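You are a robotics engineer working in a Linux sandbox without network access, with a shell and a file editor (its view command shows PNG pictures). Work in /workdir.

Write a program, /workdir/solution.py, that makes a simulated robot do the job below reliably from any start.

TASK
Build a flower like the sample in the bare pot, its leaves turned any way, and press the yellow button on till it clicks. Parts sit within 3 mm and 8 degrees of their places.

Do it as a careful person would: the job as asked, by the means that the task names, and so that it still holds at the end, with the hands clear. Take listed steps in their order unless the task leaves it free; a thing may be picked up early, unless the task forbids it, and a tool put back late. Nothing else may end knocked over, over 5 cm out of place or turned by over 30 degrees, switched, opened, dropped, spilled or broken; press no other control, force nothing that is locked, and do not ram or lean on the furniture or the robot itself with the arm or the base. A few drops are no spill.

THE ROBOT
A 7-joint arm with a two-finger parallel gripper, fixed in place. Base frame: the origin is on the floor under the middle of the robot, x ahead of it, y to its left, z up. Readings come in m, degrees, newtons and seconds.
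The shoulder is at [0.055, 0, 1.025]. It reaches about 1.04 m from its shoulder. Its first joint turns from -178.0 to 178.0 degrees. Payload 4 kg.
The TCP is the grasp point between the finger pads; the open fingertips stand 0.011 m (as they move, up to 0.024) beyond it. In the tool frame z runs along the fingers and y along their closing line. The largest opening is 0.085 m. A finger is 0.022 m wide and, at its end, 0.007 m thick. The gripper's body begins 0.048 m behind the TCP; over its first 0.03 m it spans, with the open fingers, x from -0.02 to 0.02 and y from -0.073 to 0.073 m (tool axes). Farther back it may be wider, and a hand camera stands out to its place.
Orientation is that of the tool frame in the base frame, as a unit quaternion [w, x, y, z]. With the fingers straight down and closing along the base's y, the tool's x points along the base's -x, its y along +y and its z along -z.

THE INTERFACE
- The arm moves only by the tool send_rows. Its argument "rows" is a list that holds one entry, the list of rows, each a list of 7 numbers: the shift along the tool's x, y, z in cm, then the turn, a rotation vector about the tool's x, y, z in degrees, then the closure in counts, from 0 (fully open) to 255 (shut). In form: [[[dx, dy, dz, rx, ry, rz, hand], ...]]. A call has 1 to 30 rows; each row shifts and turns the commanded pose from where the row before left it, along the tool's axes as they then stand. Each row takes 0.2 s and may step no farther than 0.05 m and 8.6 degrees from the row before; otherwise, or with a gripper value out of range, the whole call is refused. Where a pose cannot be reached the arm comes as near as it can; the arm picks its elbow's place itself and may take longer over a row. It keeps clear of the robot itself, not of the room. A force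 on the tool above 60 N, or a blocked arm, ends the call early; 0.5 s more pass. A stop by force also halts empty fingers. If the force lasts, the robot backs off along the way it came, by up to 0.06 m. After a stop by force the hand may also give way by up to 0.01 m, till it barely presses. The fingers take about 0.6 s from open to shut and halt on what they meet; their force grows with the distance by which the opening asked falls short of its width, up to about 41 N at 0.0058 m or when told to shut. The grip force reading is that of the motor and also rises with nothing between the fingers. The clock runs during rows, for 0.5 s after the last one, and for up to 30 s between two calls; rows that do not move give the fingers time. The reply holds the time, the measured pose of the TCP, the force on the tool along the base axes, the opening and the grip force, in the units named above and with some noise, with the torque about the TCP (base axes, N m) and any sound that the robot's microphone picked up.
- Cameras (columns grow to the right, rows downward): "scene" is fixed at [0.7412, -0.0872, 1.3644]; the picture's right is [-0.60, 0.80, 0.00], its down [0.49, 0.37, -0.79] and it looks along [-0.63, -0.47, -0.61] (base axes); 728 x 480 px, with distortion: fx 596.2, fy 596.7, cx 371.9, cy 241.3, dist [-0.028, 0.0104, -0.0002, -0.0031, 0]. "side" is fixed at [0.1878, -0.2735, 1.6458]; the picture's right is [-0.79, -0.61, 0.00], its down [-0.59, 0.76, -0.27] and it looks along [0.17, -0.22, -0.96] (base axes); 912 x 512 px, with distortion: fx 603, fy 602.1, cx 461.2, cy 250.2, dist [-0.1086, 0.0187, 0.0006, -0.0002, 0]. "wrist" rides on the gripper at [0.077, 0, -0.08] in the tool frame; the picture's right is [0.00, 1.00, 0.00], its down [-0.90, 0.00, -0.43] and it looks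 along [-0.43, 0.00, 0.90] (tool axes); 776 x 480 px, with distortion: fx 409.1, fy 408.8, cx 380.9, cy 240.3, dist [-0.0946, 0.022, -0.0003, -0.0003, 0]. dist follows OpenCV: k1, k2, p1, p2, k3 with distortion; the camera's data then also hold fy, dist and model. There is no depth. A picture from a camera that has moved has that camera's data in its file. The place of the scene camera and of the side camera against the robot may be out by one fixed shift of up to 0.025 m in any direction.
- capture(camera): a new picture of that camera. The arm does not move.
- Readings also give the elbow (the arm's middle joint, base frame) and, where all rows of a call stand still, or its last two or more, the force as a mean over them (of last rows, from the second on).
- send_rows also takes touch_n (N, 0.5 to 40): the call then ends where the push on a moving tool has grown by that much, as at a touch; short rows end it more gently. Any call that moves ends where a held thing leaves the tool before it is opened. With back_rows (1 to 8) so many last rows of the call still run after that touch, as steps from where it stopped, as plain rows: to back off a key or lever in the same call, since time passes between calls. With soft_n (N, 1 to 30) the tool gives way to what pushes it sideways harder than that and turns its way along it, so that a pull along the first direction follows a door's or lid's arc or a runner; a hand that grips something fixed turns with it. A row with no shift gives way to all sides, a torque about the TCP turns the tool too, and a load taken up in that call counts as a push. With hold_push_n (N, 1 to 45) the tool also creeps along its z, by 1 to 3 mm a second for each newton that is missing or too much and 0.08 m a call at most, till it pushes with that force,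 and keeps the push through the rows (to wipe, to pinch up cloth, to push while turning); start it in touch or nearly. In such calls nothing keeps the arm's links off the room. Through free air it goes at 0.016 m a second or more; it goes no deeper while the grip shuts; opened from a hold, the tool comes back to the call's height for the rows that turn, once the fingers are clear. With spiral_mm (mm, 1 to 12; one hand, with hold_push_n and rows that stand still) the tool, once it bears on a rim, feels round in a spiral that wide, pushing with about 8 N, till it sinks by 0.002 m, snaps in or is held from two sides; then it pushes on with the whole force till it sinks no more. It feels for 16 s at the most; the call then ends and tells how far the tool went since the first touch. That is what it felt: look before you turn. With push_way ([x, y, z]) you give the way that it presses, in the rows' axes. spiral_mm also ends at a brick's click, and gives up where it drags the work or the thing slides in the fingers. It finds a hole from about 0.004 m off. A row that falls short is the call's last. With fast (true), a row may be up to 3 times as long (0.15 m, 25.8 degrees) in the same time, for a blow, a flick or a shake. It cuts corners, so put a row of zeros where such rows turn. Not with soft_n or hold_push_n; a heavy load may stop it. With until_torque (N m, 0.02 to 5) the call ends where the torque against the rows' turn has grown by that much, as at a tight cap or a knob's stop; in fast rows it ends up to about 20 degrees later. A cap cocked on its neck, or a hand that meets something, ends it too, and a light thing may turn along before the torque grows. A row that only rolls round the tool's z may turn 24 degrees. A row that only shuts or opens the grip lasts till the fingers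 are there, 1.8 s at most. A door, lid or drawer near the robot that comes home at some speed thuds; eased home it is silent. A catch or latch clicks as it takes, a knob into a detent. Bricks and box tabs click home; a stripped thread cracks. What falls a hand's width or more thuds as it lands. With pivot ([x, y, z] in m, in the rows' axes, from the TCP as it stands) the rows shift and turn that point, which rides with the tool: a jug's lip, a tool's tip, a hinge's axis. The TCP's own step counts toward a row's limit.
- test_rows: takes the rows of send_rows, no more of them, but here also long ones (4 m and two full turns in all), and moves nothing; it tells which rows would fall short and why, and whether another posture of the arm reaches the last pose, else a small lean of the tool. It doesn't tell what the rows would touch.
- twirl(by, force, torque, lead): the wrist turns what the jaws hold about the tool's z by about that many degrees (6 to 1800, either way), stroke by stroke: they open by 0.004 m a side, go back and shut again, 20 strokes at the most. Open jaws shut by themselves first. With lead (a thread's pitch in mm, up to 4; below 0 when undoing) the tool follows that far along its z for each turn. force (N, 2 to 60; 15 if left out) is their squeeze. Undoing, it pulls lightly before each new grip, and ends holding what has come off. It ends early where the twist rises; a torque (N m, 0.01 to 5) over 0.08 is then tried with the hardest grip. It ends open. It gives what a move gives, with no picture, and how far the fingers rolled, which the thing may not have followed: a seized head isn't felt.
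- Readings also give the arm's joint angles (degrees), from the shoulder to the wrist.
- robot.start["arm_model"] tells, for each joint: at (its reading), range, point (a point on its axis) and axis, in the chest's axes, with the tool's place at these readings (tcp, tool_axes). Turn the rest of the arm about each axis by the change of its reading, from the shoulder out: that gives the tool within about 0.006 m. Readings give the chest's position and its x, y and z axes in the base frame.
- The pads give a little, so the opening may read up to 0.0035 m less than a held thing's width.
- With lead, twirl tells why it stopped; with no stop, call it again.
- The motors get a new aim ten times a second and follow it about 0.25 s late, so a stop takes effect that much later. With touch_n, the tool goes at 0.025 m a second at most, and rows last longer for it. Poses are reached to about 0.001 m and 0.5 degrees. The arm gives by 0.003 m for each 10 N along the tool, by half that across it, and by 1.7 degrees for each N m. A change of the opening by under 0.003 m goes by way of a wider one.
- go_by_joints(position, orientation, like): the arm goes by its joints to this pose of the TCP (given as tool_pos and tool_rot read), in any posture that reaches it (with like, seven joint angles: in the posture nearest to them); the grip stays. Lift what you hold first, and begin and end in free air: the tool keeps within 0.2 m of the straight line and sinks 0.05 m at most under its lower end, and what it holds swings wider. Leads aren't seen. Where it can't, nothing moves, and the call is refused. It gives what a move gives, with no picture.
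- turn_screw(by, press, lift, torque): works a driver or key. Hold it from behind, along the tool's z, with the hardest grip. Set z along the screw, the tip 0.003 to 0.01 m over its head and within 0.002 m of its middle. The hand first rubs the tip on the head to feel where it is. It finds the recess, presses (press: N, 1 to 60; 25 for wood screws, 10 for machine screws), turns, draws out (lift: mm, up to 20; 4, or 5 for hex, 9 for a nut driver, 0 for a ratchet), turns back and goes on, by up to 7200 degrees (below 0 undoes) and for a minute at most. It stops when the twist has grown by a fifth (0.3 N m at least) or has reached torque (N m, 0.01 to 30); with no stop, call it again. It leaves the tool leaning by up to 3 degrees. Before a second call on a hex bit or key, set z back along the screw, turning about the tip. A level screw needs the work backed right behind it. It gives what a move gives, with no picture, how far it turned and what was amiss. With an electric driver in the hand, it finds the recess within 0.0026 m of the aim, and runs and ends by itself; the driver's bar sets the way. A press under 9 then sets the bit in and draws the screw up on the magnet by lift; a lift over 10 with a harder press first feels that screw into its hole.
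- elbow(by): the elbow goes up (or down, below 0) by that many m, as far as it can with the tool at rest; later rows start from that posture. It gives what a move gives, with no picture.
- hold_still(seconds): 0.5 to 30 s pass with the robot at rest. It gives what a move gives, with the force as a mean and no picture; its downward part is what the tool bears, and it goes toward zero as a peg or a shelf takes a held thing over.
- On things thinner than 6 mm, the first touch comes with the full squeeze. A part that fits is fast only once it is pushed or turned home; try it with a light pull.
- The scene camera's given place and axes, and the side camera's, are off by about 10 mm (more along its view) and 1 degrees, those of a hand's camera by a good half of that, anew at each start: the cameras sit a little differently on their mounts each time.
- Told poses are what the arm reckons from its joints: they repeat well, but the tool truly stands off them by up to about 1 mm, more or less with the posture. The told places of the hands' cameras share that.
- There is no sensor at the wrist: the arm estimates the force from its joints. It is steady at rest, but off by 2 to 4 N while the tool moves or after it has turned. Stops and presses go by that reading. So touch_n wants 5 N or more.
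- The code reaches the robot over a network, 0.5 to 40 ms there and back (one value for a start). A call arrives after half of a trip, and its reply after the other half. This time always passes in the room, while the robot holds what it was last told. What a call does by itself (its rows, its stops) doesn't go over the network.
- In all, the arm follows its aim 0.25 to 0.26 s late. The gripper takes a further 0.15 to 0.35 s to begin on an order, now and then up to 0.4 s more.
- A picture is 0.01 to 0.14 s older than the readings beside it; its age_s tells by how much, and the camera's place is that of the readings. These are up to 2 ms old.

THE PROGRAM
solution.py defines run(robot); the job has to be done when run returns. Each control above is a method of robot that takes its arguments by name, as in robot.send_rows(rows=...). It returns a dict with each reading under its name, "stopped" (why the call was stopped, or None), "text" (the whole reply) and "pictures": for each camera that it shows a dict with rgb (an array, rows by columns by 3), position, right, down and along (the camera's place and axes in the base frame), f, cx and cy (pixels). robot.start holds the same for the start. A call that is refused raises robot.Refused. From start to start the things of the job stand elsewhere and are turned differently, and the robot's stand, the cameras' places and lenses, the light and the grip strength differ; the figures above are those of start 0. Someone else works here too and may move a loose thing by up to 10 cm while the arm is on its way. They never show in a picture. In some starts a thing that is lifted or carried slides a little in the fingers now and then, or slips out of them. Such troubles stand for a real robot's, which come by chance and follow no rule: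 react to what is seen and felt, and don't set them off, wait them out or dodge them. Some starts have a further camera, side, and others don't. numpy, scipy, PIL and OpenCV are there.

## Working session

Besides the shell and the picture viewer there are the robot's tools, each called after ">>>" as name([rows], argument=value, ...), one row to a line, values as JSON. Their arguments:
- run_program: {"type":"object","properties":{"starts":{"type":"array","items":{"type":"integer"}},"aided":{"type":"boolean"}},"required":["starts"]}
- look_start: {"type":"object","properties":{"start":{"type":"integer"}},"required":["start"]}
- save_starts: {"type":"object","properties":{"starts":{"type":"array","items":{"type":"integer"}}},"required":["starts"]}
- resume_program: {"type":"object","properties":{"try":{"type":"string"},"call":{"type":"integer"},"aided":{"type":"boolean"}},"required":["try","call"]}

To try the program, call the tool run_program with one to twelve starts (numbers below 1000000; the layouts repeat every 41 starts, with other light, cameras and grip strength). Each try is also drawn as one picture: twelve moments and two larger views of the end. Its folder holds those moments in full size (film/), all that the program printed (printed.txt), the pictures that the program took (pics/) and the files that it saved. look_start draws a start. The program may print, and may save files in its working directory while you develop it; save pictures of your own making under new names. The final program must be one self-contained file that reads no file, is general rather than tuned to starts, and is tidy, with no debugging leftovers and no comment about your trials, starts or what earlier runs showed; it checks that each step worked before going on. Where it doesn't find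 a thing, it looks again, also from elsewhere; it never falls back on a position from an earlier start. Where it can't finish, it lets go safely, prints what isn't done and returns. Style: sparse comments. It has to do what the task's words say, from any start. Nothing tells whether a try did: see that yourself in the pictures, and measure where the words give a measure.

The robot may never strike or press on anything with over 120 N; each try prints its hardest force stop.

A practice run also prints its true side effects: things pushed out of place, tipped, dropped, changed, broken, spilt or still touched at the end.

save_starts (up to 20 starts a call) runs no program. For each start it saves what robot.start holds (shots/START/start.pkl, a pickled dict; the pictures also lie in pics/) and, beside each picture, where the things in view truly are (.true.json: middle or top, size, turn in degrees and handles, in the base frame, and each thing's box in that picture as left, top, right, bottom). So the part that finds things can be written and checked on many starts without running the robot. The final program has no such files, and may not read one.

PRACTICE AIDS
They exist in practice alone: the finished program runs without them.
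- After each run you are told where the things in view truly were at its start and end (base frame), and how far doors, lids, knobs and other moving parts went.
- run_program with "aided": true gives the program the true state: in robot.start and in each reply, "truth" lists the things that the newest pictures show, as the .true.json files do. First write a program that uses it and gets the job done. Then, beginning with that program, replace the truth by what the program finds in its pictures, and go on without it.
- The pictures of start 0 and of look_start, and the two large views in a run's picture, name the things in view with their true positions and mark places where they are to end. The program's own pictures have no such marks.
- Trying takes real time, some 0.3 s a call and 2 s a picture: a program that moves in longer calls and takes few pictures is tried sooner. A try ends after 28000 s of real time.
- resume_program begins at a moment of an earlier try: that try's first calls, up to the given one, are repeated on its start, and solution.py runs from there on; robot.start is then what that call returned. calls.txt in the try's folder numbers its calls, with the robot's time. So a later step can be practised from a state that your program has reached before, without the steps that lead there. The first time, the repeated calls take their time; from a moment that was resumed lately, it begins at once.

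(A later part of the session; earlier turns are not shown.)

>>> run_program(starts=[124,125,126,127,128,129,130,131,132,133,134,135])

```text
start 124: the program ran to its end; ended at 243 s after 194 calls; force stops 0; side effects: none; picture: runs/030_start124/film.png
truly, at the start (base frame, m): flower pot middle [0.546, 0.445, 0.788], turned -3.0 degrees; flower stem middle [0.357, 0.515, 0.833], turned 12.0 degrees; stem bead middle [0.413, 0.322, 0.773], turned 13.0 degrees; leaf pair middle [0.41, 0.4, 0.766], turned -74.0 degrees; stem bead middle [0.519, 0.524, 0.773], turned 36.0 degrees; leaf pair middle [0.323, 0.35, 0.766], turned -125.0 degrees; petal ring middle [0.792, 0.31, 0.766], turned 86.0 degrees; flower button middle [0.557, 0.309, 0.769], turned 129.0 degrees
truly, at the end (base frame, m): flower pot middle [0.546, 0.445, 0.788], turned -3.0 degrees; flower stem middle [0.546, 0.445, 0.851], turned -6.0 degrees; stem bead middle [0.546, 0.445, 0.829], turned -39.0 degrees; leaf pair middle [0.546, 0.445, 0.848], turned -135.0 degrees; stem bead middle [0.546, 0.445, 0.868], turned 121.0 degrees; leaf pair middle [0.546, 0.445, 0.887], turned -138.0 degrees; petal ring middle [0.546, 0.445, 0.9], turned 107.0 degrees; flower button middle [0.546, 0.445, 0.917], turned 119.0 degrees; sample flower middle [0.669, 0.412, 0.843], turned -18.0 degrees; drying block middle [0.357, 0.515, 0.774], turned 12.0 degrees; flat paintbrush middle [0.447, 0.628, 0.772], turned 90.0 degrees; clay heart middle [0.366, 0.694, 0.774], turned -90.0 degrees; clay flower middle [0.469, 0.749, 0.789], turned -90.0 degrees; silver bottle flip lid middle [0.48, 0.821, 0.872], turned to -0.0 degrees (shut 0.0, open 150.0); paint cap middle [0.48,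 0.821, 0.861], turned -90.0 degrees; red paint dish middle [0.88, 0.5, 0.773], turned -90.0 degrees
truly, parts that move: right table drawer slides from 0 (shut) to 330 (open) mm: 0 at the start, 0 to 0 on the way, 0 at the end; silver bottle flip lid turns from 0 (shut) to 150 (open) degrees: -0 at the start, -0 to -0 on the way, -0 at the end; raw sienna bottle flip lid turns from 0 (shut) to 150 (open) degrees: 0 at the start, 0 to 0 on the way, 0 at the end
The flower is built and the button clicked.

start 125: the program ran to its end; ended at 293 s after 227 calls; force stops 0; side effects: none; picture: runs/030_start125/film.png
truly, at the start (base frame, m): flower pot middle [0.641, 0.154, 0.788], turned 29.0 degrees; flower stem middle [0.507, 0.267, 0.833], turned -16.0 degrees; stem bead middle [0.416, 0.089, 0.773], turned -87.0 degrees; leaf pair middle [0.433, 0.188, 0.766], turned -29.0 degrees; stem bead middle [0.809, -0.037, 0.773], turned -1.0 degrees; leaf pair middle [0.356, 0.141, 0.766], turned -74.0 degrees; petal ring middle [0.673, -0.129, 0.766], turned -130.0 degrees; flower button middle [0.614, -0.026, 0.769], turned -124.0 degrees; sample flower middle [0.722, 0.043, 0.843], turned -45.0 degrees
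truly, at the end (base frame, m): flower pot middle [0.641, 0.154, 0.788], turned 29.0 degrees; flower stem middle [0.642, 0.154, 0.851], turned -32.0 degrees; stem bead middle [0.642, 0.155, 0.829], turned -31.0 degrees; leaf pair middle [0.643, 0.154, 0.887], turned 15.0 degrees; stem bead middle [0.642, 0.155, 0.868], turned -4.0 degrees; leaf pair middle [0.642, 0.155, 0.848], turned -164.0 degrees; petal ring middle [0.642, 0.154, 0.9], turned -102.0 degrees; flower button middle [0.642, 0.154, 0.917], turned -92.0 degrees; sample flower middle [0.722, 0.043, 0.843], turned -45.0 degrees; flat paintbrush middle [0.654, 0.306, 0.772], turned 45.0 degrees; drying block middle [0.507, 0.267, 0.774], turned -16.0 degrees; silver bottle flip lid middle [0.814, 0.418, 0.872], turned to -0.0 degrees (shut 0.0, open 150.0); paint cap middle [0.814, 0.418, 0.861], turned -135.0 degrees; clay flower middle [0.755, 0.375, 0.789], turned -135.0 degrees; clay heart middle [0.643, 0.409, 0.774], turned -135.0 degrees; silver paint bottle middle [0.814, 0.418, 0.819], turned -135.0 degrees
truly, parts that move: right table drawer slides from 0 (shut) to 330 (open) mm: 0 at the start, 0 to 0 on the way, 0 at the end; silver bottle flip lid turns from 0 (shut) to 150 (open) degrees: -0 at the start, -0 to -0 on the way, -0 at the end; ivory bottle flip lid turns from 0 (shut) to 150 (open) degrees: -0 at the start, -0 to -0 on the way, -0 at the end
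The flower is built and the button clicked.

start 126: the program ran to its end; ended at 242 s after 188 calls; force stops 0; side effects: none; picture: runs/030_start126/film.png
truly, at the start (base frame, m): flower pot middle [0.76, 0.077, 0.788], turned -142.0 degrees; flower stem middle [0.649, 0.143, 0.833], turned -51.0 degrees; stem bead middle [0.665, 0.013, 0.773], turned 119.0 degrees; leaf pair middle [0.46, 0.13, 0.766], turned 42.0 degrees; stem bead middle [0.567, 0.007, 0.773], turned 85.0 degrees; leaf pair middle [0.56, 0.08, 0.766], turned 41.0 degrees; petal ring middle [0.753, -0.106, 0.766], turned 42.0 degrees; flower button middle [0.565, 0.238, 0.769], turned -15.0 degrees
truly, at the end (base frame, m): flower pot middle [0.76, 0.077, 0.788], turned -142.0 degrees; flower stem middle [0.76, 0.077, 0.851], turned -58.0 degrees; stem bead middle [0.759, 0.077, 0.829], turned 92.0 degrees; leaf pair middle [0.759, 0.078, 0.887], turned 7.0 degrees; stem bead middle [0.76, 0.077, 0.868], turned 110.0 degrees; leaf pair middle [0.759, 0.077, 0.848], turned -11.0 degrees; petal ring middle [0.76, 0.078, 0.9], turned 52.0 degrees; flower button middle [0.76, 0.078, 0.917], turned -3.0 degrees; drying block middle [0.649, 0.143, 0.774], turned -51.0 degrees; sample flower middle [0.893, -0.036, 0.843], turned -38.0 degrees; flat paintbrush middle [0.795, 0.235, 0.772], turned 45.0 degrees; clay heart middle [0.785, 0.338, 0.774], turned -135.0 degrees; clay flower middle [0.897, 0.305, 0.789], turned -135.0 degrees; silver bottle flip lid middle [0.955, 0.347, 0.872], turned to -0.0 degrees (shut 0.0, open 150.0); paint cap middle [0.955, 0.347, 0.861], turned -135.0 degrees; silver paint bottle middle [0.955, 0.347, 0.819], turned -135.0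 degrees
truly, parts that move: right table drawer slides from 0 (shut) to 330 (open) mm: 0 at the start, 0 to 0 on the way, 0 at the end; silver bottle flip lid turns from 0 (shut) to 150 (open) degrees: -0 at the start, -0 to -0 on the way, -0 at the end
The flower is built and the button clicked.

start 127: the program ran to its end; ended at 245 s after 185 calls; force stops 0; side effects: none; picture: runs/030_start127/film.png
truly, at the start (base frame, m): flower pot middle [0.251, -0.589, 0.788], turned -134.0 degrees; flower stem middle [0.421, -0.502, 0.833], turned -143.0 degrees; stem bead middle [0.317, -0.64, 0.773], turned -165.0 degrees; leaf pair middle [0.306, -0.385, 0.766], turned 37.0 degrees; stem bead middle [0.105, -0.567, 0.773], turned -39.0 degrees; leaf pair middle [0.21, -0.491, 0.766], turned 70.0 degrees; petal ring middle [0.041, -0.733, 0.766], turned -41.0 degrees; flower button middle [0.342, -0.478, 0.769], turned 34.0 degrees
truly, at the end (base frame, m): flower pot middle [0.251, -0.589, 0.788], turned -134.0 degrees; flower stem middle [0.25, -0.589, 0.851], turned -160.0 degrees; stem bead middle [0.317, -0.64, 0.773], turned -165.0 degrees; leaf pair middle [0.306, -0.385, 0.766], turned 37.0 degrees; stem bead middle [0.251, -0.589, 0.829], turned -62.0 degrees; leaf pair middle [0.251, -0.59, 0.848], turned 109.0 degrees; petal ring middle [0.041, -0.733, 0.766], turned -41.0 degrees; flower button middle [0.342, -0.478, 0.769], turned 34.0 degrees; water pot middle [0.655, -0.537, 0.8], turned 135.0 degrees; clay heart middle [0.55, -0.643, 0.774], turned 135.0 degrees; raw sienna bottle flip lid middle [0.669, -0.703, 0.789], turned to 0.0 degrees (shut 0.0, open 150.0); paint cap middle [0.66, -0.71, 0.789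], turned -49.0 degrees; stone taupe bottle flip lid middle [0.662, -0.806, 0.872], turned to -0.0 degrees (shut 0.0, open 150.0); grape middle [0.781, -0.563, 0.814], turned 135.0 degrees; grape middle [0.781, -0.538, 0.818], turned 135.0 degrees; snow white bottle flip lid middle [0.669, -0.741, 0.804], turned to -0.0 degrees (shut 0.0, open 150.0)
truly, parts that move: right table drawer slides from 0 (shut) to 330 (open) mm: 0 at the start, 0 to 0 on the way, 0 at the end; silver bottle flip lid turns from 0 (shut) to 150 (open) degrees: -0 at the start, -0 to -0 on the way, -0 at the end; stone taupe bottle flip lid turns from 0 (shut) to 150 (open) degrees: -0 at the start, -0 to -0 on the way, -0 at the end; raw sienna bottle flip lid turns from 0 (shut) to 150 (open) degrees: 0 at the start, 0 to 0 on the way, 0 at the end; snow white bottle flip lid turns from 0 (shut) to 150 (open) degrees: -0 at the start, -0 to -0 on the way, -0 at the end
Stopped: no bead was found where the hand can take it. Not put on: bead, leaves, petals, button.

start 128: the program ran to its end; ended at 234 s after 192 calls; force stops 0; side effects: none; picture: runs/030_start128/film.png
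truly, at the start (base frame, m): flower pot middle [0.386, -0.325, 0.788], turned 57.0 degrees; flower stem middle [0.445, -0.149, 0.833], turned -95.0 degrees; stem bead middle [0.277, -0.366, 0.773], turned -42.0 degrees; leaf pair middle [0.263, -0.288, 0.766], turned -92.0 degrees; stem bead middle [0.358, -0.495, 0.773], turned -54.0 degrees; leaf pair middle [0.253, -0.445, 0.766], turned -100.0 degrees; petal ring middle [0.262, -0.608, 0.766], turned 3.0 degrees; flower button middle [0.27, -0.531, 0.769], turned -161.0 degrees; drying block middle [0.445, -0.149, 0.774], turned -95.0 degrees; flat paintbrush middle [0.578, -0.247, 0.772], turned 0.0 degrees; clay heart middle [0.644, -0.166, 0.774], turned 180.0 degrees; sample flower middle [0.458, -0.47, 0.843], turned -93.0 degrees; water pot middle [0.643, -0.016, 0.8], turned 180.0 degrees
truly, at the end (base frame, m): flower pot middle [0.386, -0.325, 0.788], turned 57.0 degrees; flower stem middle [0.386, -0.325, 0.851], turned -118.0 degrees; stem bead middle [0.386, -0.325, 0.868], turned -70.0 degrees; leaf pair middle [0.386, -0.326, 0.887], turned -142.0 degrees; stem bead middle [0.386, -0.325, 0.829], turned -52.0 degrees; leaf pair middle [0.386, -0.326, 0.848], turned -44.0 degrees; petal ring middle [0.387, -0.325, 0.9], turned 30.0 degrees; flower button middle [0.386, -0.325, 0.917], turned -157.0 degrees; sample flower middle [0.458, -0.47, 0.843], turned -93.0 degrees; drying block middle [0.445, -0.149, 0.774], turned -95.0 degrees; flat paintbrush middle [0.578, -0.247, 0.772], turned 0.0 degrees; clay heart middle [0.644, -0.166, 0.774], turned 180.0 degrees; clay flower middle [0.699, -0.269, 0.789], turned 180.0 degrees; silver bottle flip lid middle [0.771, -0.28, 0.872], turned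 to -0.0 degrees (shut 0.0, open 150.0); paint cap middle [0.771, -0.281, 0.861], turned 180.0 degrees; red paint dish middle [0.45, -0.68, 0.773], turned 180.0 degrees
truly, parts that move: silver bottle flip lid turns from 0 (shut) to 150 (open) degrees: -0 at the start, -0 to -0 on the way, -0 at the end
The flower is built and the button clicked.

start 129: the program ran to its end; ended at 261 s after 190 calls; force stops 0; side effects: none; picture: runs/030_start129/film.png
truly, at the start (base frame, m): flower pot middle [0.49, -0.384, 0.788], turned -83.0 degrees; flower stem middle [0.504, -0.19, 0.833], turned -81.0 degrees; stem bead middle [0.502, -0.468, 0.773], turned 9.0 degrees; leaf pair middle [0.442, -0.092, 0.766], turned 18.0 degrees; stem bead middle [0.364, -0.466, 0.773], turned -175.0 degrees; leaf pair middle [0.348, -0.356, 0.766], turned -175.0 degrees; petal ring middle [0.375, -0.614, 0.766], turned -26.0 degrees; flower button middle [0.373, -0.178, 0.769], turned 114.0 degrees
truly, at the end (base frame, m): flower pot middle [0.49, -0.384, 0.788], turned -83.0 degrees; flower stem middle [0.49, -0.386, 0.851], turned -97.0 degrees; stem bead middle [0.502, -0.468, 0.773], turned 9.0 degrees; leaf pair middle [0.442, -0.092, 0.766], turned 18.0 degrees; stem bead middle [0.49, -0.385, 0.829], turned -176.0 degrees; leaf pair middle [0.491, -0.386, 0.848], turned 139.0 degrees; petal ring middle [0.375, -0.614, 0.766], turned -26.0 degrees; flower button middle [0.373, -0.178, 0.769], turned 114.0 degrees; silver bottle flip lid middle [0.821, -0.33, 0.872], turned to -0.0 degrees (shut 0.0, open 150.0); paint cap middle [0.821, -0.33, 0.861], turned 180.0 degrees; ivory bottle flip lid middle [0.897, -0.338, 0.872], turned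 to -0.0 degrees (shut 0.0, open 150.0); stone taupe bottle flip lid middle [0.888, -0.252, 0.872], turned to -0.0 degrees (shut 0.0, open 150.0); paint cap middle [0.898, -0.338, 0.861], turned 180.0 degrees; paint cap middle [0.888, -0.252, 0.861], turned 180.0 degrees; silver paint bottle middle [0.821, -0.33, 0.819], turned 180.0 degrees; ivory paint bottle middle [0.898, -0.338, 0.819], turned 180.0 degrees
truly, parts that move: right table drawer slides from 0 (shut) to 330 (open) mm: 0 at the start, 0 to 0 on the way, 0 at the end; silver bottle flip lid turns from 0 (shut) to 150 (open) degrees: -0 at the start, -0 to -0 on the way, -0 at the end; raw sienna bottle flip lid turns from 0 (shut) to 150 (open) degrees: 0 at the start, 0 to 0 on the way, 0 at the end; ivory bottle flip lid turns from 0 (shut) to 150 (open) degrees: -0 at the start, -0 to -0 on the way, -0 at the end; stone taupe bottle flip lid turns from 0 (shut) to 150 (open) degrees: -0 at the start, -0 to -0 on the way, -0 at the end; snow white bottle flip lid turns from 0 (shut) to 150 (open) degrees: -0 at the start, -0 to -0 on the way, -0 at the end
Stopped: no bead was found where the hand can take it. Not put on: bead, leaves, petals, button.

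start 130: the program ran to its end; ended at 245 s after 188 calls; force stops 0; side effects: none; picture: runs/030_start130/film.png
truly, at the start (base frame, m): flower pot middle [0.762, 0.052, 0.788], turned -26.0 degrees; flower stem middle [0.539, 0.134, 0.833], turned -64.0 degrees; stem bead middle [0.706, -0.07, 0.773], turned 69.0 degrees; leaf pair middle [0.61, -0.028, 0.766], turned -111.0 degrees; stem bead middle [0.647, -0.152, 0.773], turned -110.0 degrees; leaf pair middle [0.475, 0.043, 0.766], turned -101.0 degrees; petal ring middle [0.71, -0.229, 0.766], turned 63.0 degrees; flower button middle [0.643, -0.086, 0.769], turned -157.0 degrees; drying block middle [0.539, 0.134, 0.774], turned -64.0 degrees; water pot middle [0.643, 0.408, 0.8], turned -135.0 degrees
truly, at the end (base frame, m): flower pot middle [0.762, 0.052, 0.788], turned -26.0 degrees; flower stem middle [0.763, 0.053, 0.851], turned -75.0 degrees; stem bead middle [0.763, 0.052, 0.868], turned 59.0 degrees; leaf pair middle [0.762, 0.053, 0.848], turned -176.0 degrees; stem bead middle [0.763, 0.053, 0.829], turned -53.0 degrees; leaf pair middle [0.763, 0.053, 0.887], turned -176.0 degrees; petal ring middle [0.763, 0.052, 0.9], turned 85.0 degrees; flower button middle [0.763, 0.053, 0.917], turned -154.0 degrees; sample flower middle [0.856, -0.042, 0.843], turned -56.0 degrees; flat paintbrush middle [0.76, 0.2, 0.772], turned 45.0 degrees; drying block middle [0.539, 0.134, 0.774], turned -64.0 degrees; silver bottle flip lid middle [0.92, 0.312, 0.872], turned to -0.0 degrees (shut 0.0, open 150.0); clay flower middle [0.861, 0.269, 0.789], turned -135.0 degrees; paint cap middle [0.92, 0.312, 0.861], turned -135.0 degrees; clay heart middle [0.749, 0.303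, 0.774], turned -135.0 degrees; silver paint bottle middle [0.92, 0.312, 0.819], turned -135.0 degrees
truly, parts that move: silver bottle flip lid turns from 0 (shut) to 150 (open) degrees: -0 at the start, -0 to -0 on the way, -0 at the end
The flower is built and the button clicked.

start 131: the program ran to its end; ended at 262 s after 203 calls; force stops 0; side effects: none; picture: runs/030_start131/film.png
truly, at the start (base frame, m): flower pot middle [0.658, 0.034, 0.788], turned 86.0 degrees; flower stem middle [0.596, 0.183, 0.833], turned -51.0 degrees; stem bead middle [0.759, -0.066, 0.773], turned 72.0 degrees; leaf pair middle [0.538, 0.074, 0.766], turned -130.0 degrees; stem bead middle [0.739, -0.128, 0.773], turned 19.0 degrees; leaf pair middle [0.525, 0.242, 0.766], turned 49.0 degrees; petal ring middle [0.856, -0.189, 0.766], turned -84.0 degrees; flower button middle [0.613, -0.059, 0.769], turned 110.0 degrees; drying block middle [0.596, 0.183, 0.774], turned -51.0 degrees
truly, at the end (base frame, m): flower pot middle [0.658, 0.034, 0.788], turned 86.0 degrees; flower stem middle [0.658, 0.035, 0.851], turned -67.0 degrees; stem bead middle [0.659, 0.035, 0.868], turned 73.0 degrees; leaf pair middle [0.659, 0.034, 0.848], turned -176.0 degrees; stem bead middle [0.658, 0.034, 0.829], turned 15.0 degrees; leaf pair middle [0.658, 0.034, 0.887], turned 75.0 degrees; petal ring middle [0.658, 0.034, 0.9], turned -49.0 degrees; flower button middle [0.658, 0.034, 0.917], turned 80.0 degrees; sample flower middle [0.85, 0.03, 0.843], turned -37.0 degrees; drying block middle [0.596, 0.183, 0.774], turned -51.0 degrees; flat paintbrush middle [0.795, 0.235, 0.772], turned 45.0 degrees; clay heart middle [0.785, 0.338,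 0.774], turned -135.0 degrees; clay flower middle [0.897, 0.305, 0.789], turned -135.0 degrees
truly, parts that move: right table drawer slides from 0 (shut) to 330 (open) mm: 0 at the start, 0 to 0 on the way, 0 at the end; silver bottle flip lid turns from 0 (shut) to 150 (open) degrees: -0 at the start, -0 to -0 on the way, -0 at the end
Trying again: the petals slipped out of the fingers.
The flower is built and the button clicked.

start 132: the program ran to its end; ended at 223 s after 183 calls; force stops 0; side effects: none; picture: runs/030_start132/film.png
truly, at the start (base frame, m): flower pot middle [0.44, -0.317, 0.788], turned 69.0 degrees; flower stem middle [0.482, -0.174, 0.833], turned -101.0 degrees; stem bead middle [0.327, -0.112, 0.773], turned -20.0 degrees; leaf pair middle [0.316, -0.225, 0.766], turned 17.0 degrees; stem bead middle [0.318, -0.384, 0.773], turned 127.0 degrees; leaf pair middle [0.463, -0.04, 0.766], turned 135.0 degrees; petal ring middle [0.384, -0.48, 0.766], turned 169.0 degrees; flower button middle [0.291, -0.464, 0.769], turned -100.0 degrees; drying block middle [0.482, -0.174, 0.774], turned -101.0 degrees; flat paintbrush middle [0.629, -0.247, 0.772], turned 0.0 degrees; sample flower middle [0.506, -0.478, 0.843], turned -81.0 degrees; clay heart middle [0.694, -0.166, 0.774], turned 180.0 degrees; clay flower middle [0.749, -0.269, 0.789], turned -180.0 degrees; silver bottle flip lid middle [0.821, -0.28, 0.872], turned to -0.0 degrees (shut 0.0, open 150.0); paint cap middle [0.821, -0.28, 0.861], turned 180.0 degrees; water pot middle [0.693, -0.016, 0.8], turned -180.0 degrees
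truly, at the end (base frame, m): flower pot middle [0.44, -0.317, 0.788], turned 69.0 degrees; flower stem middle [0.44, -0.317, 0.851], turned -118.0 degrees; stem bead middle [0.44, -0.317, 0.868], turned -42.0 degrees; leaf pair middle [0.44, -0.317, 0.887], turned -40.0 degrees; stem bead middle [0.44, -0.317, 0.829], turned 105.0 degrees; leaf pair middle [0.44, -0.317, 0.848], turned 141.0 degrees; petal ring middle [0.44, -0.318, 0.9], turned 154.0 degrees; flower button middle [0.44, -0.317, 0.917], turned -108.0 degrees; sample flower middle [0.506, -0.478, 0.843], turned -81.0 degrees; drying block middle [0.482, -0.174, 0.774], turned -101.0 degrees; flat paintbrush middle [0.629, -0.247, 0.772], turned 0.0 degrees; clay heart middle [0.694, -0.166, 0.774], turned 180.0 degrees; clay flower middle [0.749, -0.269, 0.789], turned -180.0 degrees; silver bottle flip lid middle [0.821, -0.28, 0.872], turned to -0.0 degrees (shut 0.0, open 150.0); paint cap middle [0.821, -0.28, 0.861], turned 180.0 degrees; silver paint bottle middle [0.821, -0.28, 0.819], turned 180.0 degrees
truly, parts that move: silver bottle flip lid turns from 0 (shut) to 150 (open) degrees: -0 at the start, -0 to -0 on the way, -0 at the end; raw sienna bottle flip lid turns from 0 (shut) to 150 (open) degrees: 0 at the start, 0 to 0 on the way, 0 at the end
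The flower is built and the button clicked.

start 133: the program ran to its end; ended at 246 s after 204 calls; force stops 0; side effects: none; picture: runs/030_start133/film.png
truly, at the start (base frame, m): flower pot middle [0.316, -0.276, 0.788], turned 179.0 degrees; flower stem middle [0.419, -0.327, 0.833], turned -82.0 degrees; stem bead middle [0.492, -0.346, 0.773], turned 5.0 degrees; leaf pair middle [0.328, -0.495, 0.766], turned -102.0 degrees; stem bead middle [0.317, -0.616, 0.773], turned 110.0 degrees; leaf pair middle [0.402, -0.219, 0.766], turned 86.0 degrees; petal ring middle [0.342, -0.737, 0.766], turned 163.0 degrees; flower button middle [0.417, -0.48, 0.769], turned -84.0 degrees; drying block middle [0.419, -0.327, 0.774], turned -82.0 degrees
truly, at the end (base frame, m): flower pot middle [0.316, -0.276, 0.788], turned 179.0 degrees; flower stem middle [0.316, -0.277, 0.851], turned -87.0 degrees; stem bead middle [0.317, -0.277, 0.868], turned -43.0 degrees; leaf pair middle [0.317, -0.276, 0.848], turned -36.0 degrees; stem bead middle [0.317, -0.276, 0.829], turned 135.0 degrees; leaf pair middle [0.317, -0.277, 0.887], turned 153.0 degrees; petal ring middle [0.317, -0.277, 0.9], turned -154.0 degrees; flower button middle [0.317, -0.277, 0.917], turned -77.0 degrees; drying block middle [0.419, -0.327, 0.774], turned -82.0 degrees; flat paintbrush middle [0.629, -0.397, 0.772], turned 0.0 degrees
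truly, parts that move: silver bottle flip lid turns from 0 (shut) to 150 (open) degrees: -0 at the start, -0 to -0 on the way, -0 at the end
The flower is built and the button clicked.

start 134: the program ran to its end; ended at 240 s after 200 calls; force stops 0; side effects: none; picture: runs/030_start134/film.png
truly, at the start (base frame, m): flower pot middle [0.634, -0.129, 0.788], turned -149.0 degrees; flower stem middle [0.522, 0.177, 0.833], turned -15.0 degrees; stem bead middle [0.385, 0.24, 0.773], turned 15.0 degrees; leaf pair middle [0.382, 0.33, 0.766], turned -30.0 degrees; stem bead middle [0.375, 0.136, 0.773], turned 72.0 degrees; leaf pair middle [0.453, 0.053, 0.766], turned 111.0 degrees; petal ring middle [0.559, -0.014, 0.766], turned 21.0 degrees; flower button middle [0.684, -0.045, 0.769], turned -171.0 degrees; drying block middle [0.522, 0.177, 0.774], turned -15.0 degrees
truly, at the end (base frame, m): flower pot middle [0.634, -0.129, 0.788], turned -149.0 degrees; flower stem middle [0.634, -0.128, 0.851], turned -48.0 degrees; stem bead middle [0.634, -0.128, 0.829], turned -83.0 degrees; leaf pair middle [0.634, -0.128, 0.887], turned -13.0 degrees; stem bead middle [0.634, -0.128, 0.868], turned -15.0 degrees; leaf pair middle [0.634, -0.129, 0.848], turned 167.0 degrees; petal ring middle [0.635, -0.128, 0.9], turned 52.0 degrees; flower button middle [0.635, -0.129, 0.917], turned -110.0 degrees; sample flower middle [0.71, 0.086, 0.843], turned -70.0 degrees; red paint dish middle [0.87, -0.092, 0.773], turned -135.0 degrees; fine paintbrush middle [0.858, -0.249, 0.764], turned -44.0 degrees; wide paintbrush middle [0.886, -0.221, 0.764], turned -44.0 degrees; blue paint dish middle [0.93, -0.152, 0.773], turned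 -135.0 degrees; drying block middle [0.522, 0.177, 0.774], turned -15.0 degrees; yellow paint dish middle [0.99, -0.212, 0.773], turned -135.0 degrees
truly, parts that move: right table drawer slides from 0 (shut) to 330 (open) mm: 0 at the start, 0 to 0 on the way, 0 at the end; silver bottle flip lid turns from 0 (shut) to 150 (open) degrees: -0 at the start, -0 to -0 on the way, -0 at the end
The flower is built and the button clicked.

start 135: the program ran to its end; ended at 226 s after 189 calls; force stops 0; side effects: none; picture: runs/030_start135/film.png
truly, at the start (base frame, m): flower pot middle [0.638, 0.014, 0.788], turned 69.0 degrees; flower stem middle [0.548, 0.198, 0.833], turned -61.0 degrees; stem bead middle [0.483, -0.007, 0.773], turned 115.0 degrees; leaf pair middle [0.544, 0.071, 0.766], turned -121.0 degrees; stem bead middle [0.523, -0.042, 0.773], turned -154.0 degrees; leaf pair middle [0.448, 0.102, 0.766], turned -146.0 degrees; petal ring middle [0.749, -0.171, 0.766], turned 95.0 degrees; flower button middle [0.631, -0.119, 0.769], turned -17.0 degrees
truly, at the end (base frame, m): flower pot middle [0.638, 0.014, 0.788], turned 69.0 degrees; flower stem middle [0.638, 0.014, 0.851], turned -81.0 degrees; stem bead middle [0.638, 0.013, 0.868], turned 74.0 degrees; leaf pair middle [0.638, 0.014, 0.887], turned -68.0 degrees; stem bead middle [0.638, 0.014, 0.829], turned -111.0 degrees; leaf pair middle [0.637, 0.013, 0.848], turned -178.0 degrees; petal ring middle [0.638, 0.014, 0.9], turned 110.0 degrees; flower button middle [0.637, 0.013, 0.917], turned -33.0 degrees; sample flower middle [0.801, -0.009, 0.843], turned -41.0 degrees; drying block middle [0.548, 0.198, 0.774], turned -61.0 degrees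; flat paintbrush middle [0.725, 0.235, 0.772], turned 45.0 degrees; clay heart middle [0.714, 0.338, 0.774], turned -135.0 degrees; clay flower middle [0.826, 0.305, 0.789], turned -135.0 degrees; red paint dish middle [0.94, -0.162, 0.773], turned -135.0 degrees; silver bottle flip lid middle [0.884, 0.347, 0.872], turned to -0.0 degrees (shut 0.0, open 150.0); paint cap middle [0.885, 0.347, 0.861], turned -135.0 degrees
truly, parts that move: right table drawer slides from 0 (shut) to 330 (open) mm: 0 at the start, 0 to 0 on the way, 0 at the end; silver bottle flip lid turns from 0 (shut) to 150 (open) degrees: -0 at the start, -0 to -0 on the way, -0 at the end
The flower is built and the button clicked.
```

```bash
cd /workdir; ls; ls dev; wc -l dev/*.py solution.py; md5sum solution.py dev/final_028.py; ls runs | tail -20
```

```text
__pycache__
dev
pics
runs
shots
solution.py
start0
view
a_head.py
b_arm.py
c_view.py
common.py
d_parts.py
e_find.py
ed.py
exp2.py
exp3.py
f_bench.py
final_028.py
g_build.py
held.pkl
lib.py
m1.py
m2.py
mk.sh
mkheld.py
mont.py
motion.py
mounts.pkl
show.py
t_cal.py
t_col.py
t_design.py
t_end.py
t_feat.py
t_find.py
t_held.py
t_held2.py
t_held3.py
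t_hold.py
t_ov.py
t_pad.py
t_res.py
t_shape.py
t_shapefit.py
t_sq.py
t_stock.py
t_tip.py
x_fingers.py
z_back.py
z_debug.py
z_drop.py
z_lean.py
z_lie.py
z_potmove.py
z_probe.py
    50 dev/a_head.py
   120 dev/b_arm.py
   115 dev/c_view.py
    14 dev/common.py
   149 dev/d_parts.py
   262 dev/e_find.py
     2 dev/ed.py
    46 dev/exp2.py
   120 dev/exp3.py
   177 dev/f_bench.py
  1400 dev/final_028.py
   527 dev/g_build.py
    40 dev/lib.py
    13 dev/m1.py
    17 dev/m2.py
    15 dev/mkheld.py
     8 dev/mont.py
    57 dev/motion.py
    12 dev/show.py
    36 dev/t_cal.py
    29 dev/t_col.py
    33 dev/t_design.py
    13 dev/t_end.py
    28 dev/t_feat.py
    18 dev/t_find.py
    21 dev/t_held.py
    15 dev/t_held2.py
     9 dev/t_held3.py
    23 dev/t_hold.py
    10 dev/t_ov.py
    36 dev/t_pad.py
    24 dev/t_res.py
    40 dev/t_shape.py
    37 dev/t_shapefit.py
    22 dev/t_sq.py
    21 dev/t_stock.py
    18 dev/t_tip.py
    25 dev/x_fingers.py
    15 dev/z_back.py
    66 dev/z_debug.py
    23 dev/z_drop.py
     8 dev/z_lean.py
    31 dev/z_lie.py
    13 dev/z_potmove.py
    15 dev/z_probe.py
  1400 solution.py
  5173 total
53eeb3978f795aa215655b0e027ea781  solution.py
53eeb3978f795aa215655b0e027ea781  dev/final_028.py
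029_start116
029_start117
029_start118
029_start119
029_start120
029_start121
029_start122
029_start123
030_start124
030_start125
030_start126
030_start127
030_start128
030_start129
030_start130
030_start131
030_start132
030_start133
030_start134
030_start135
```

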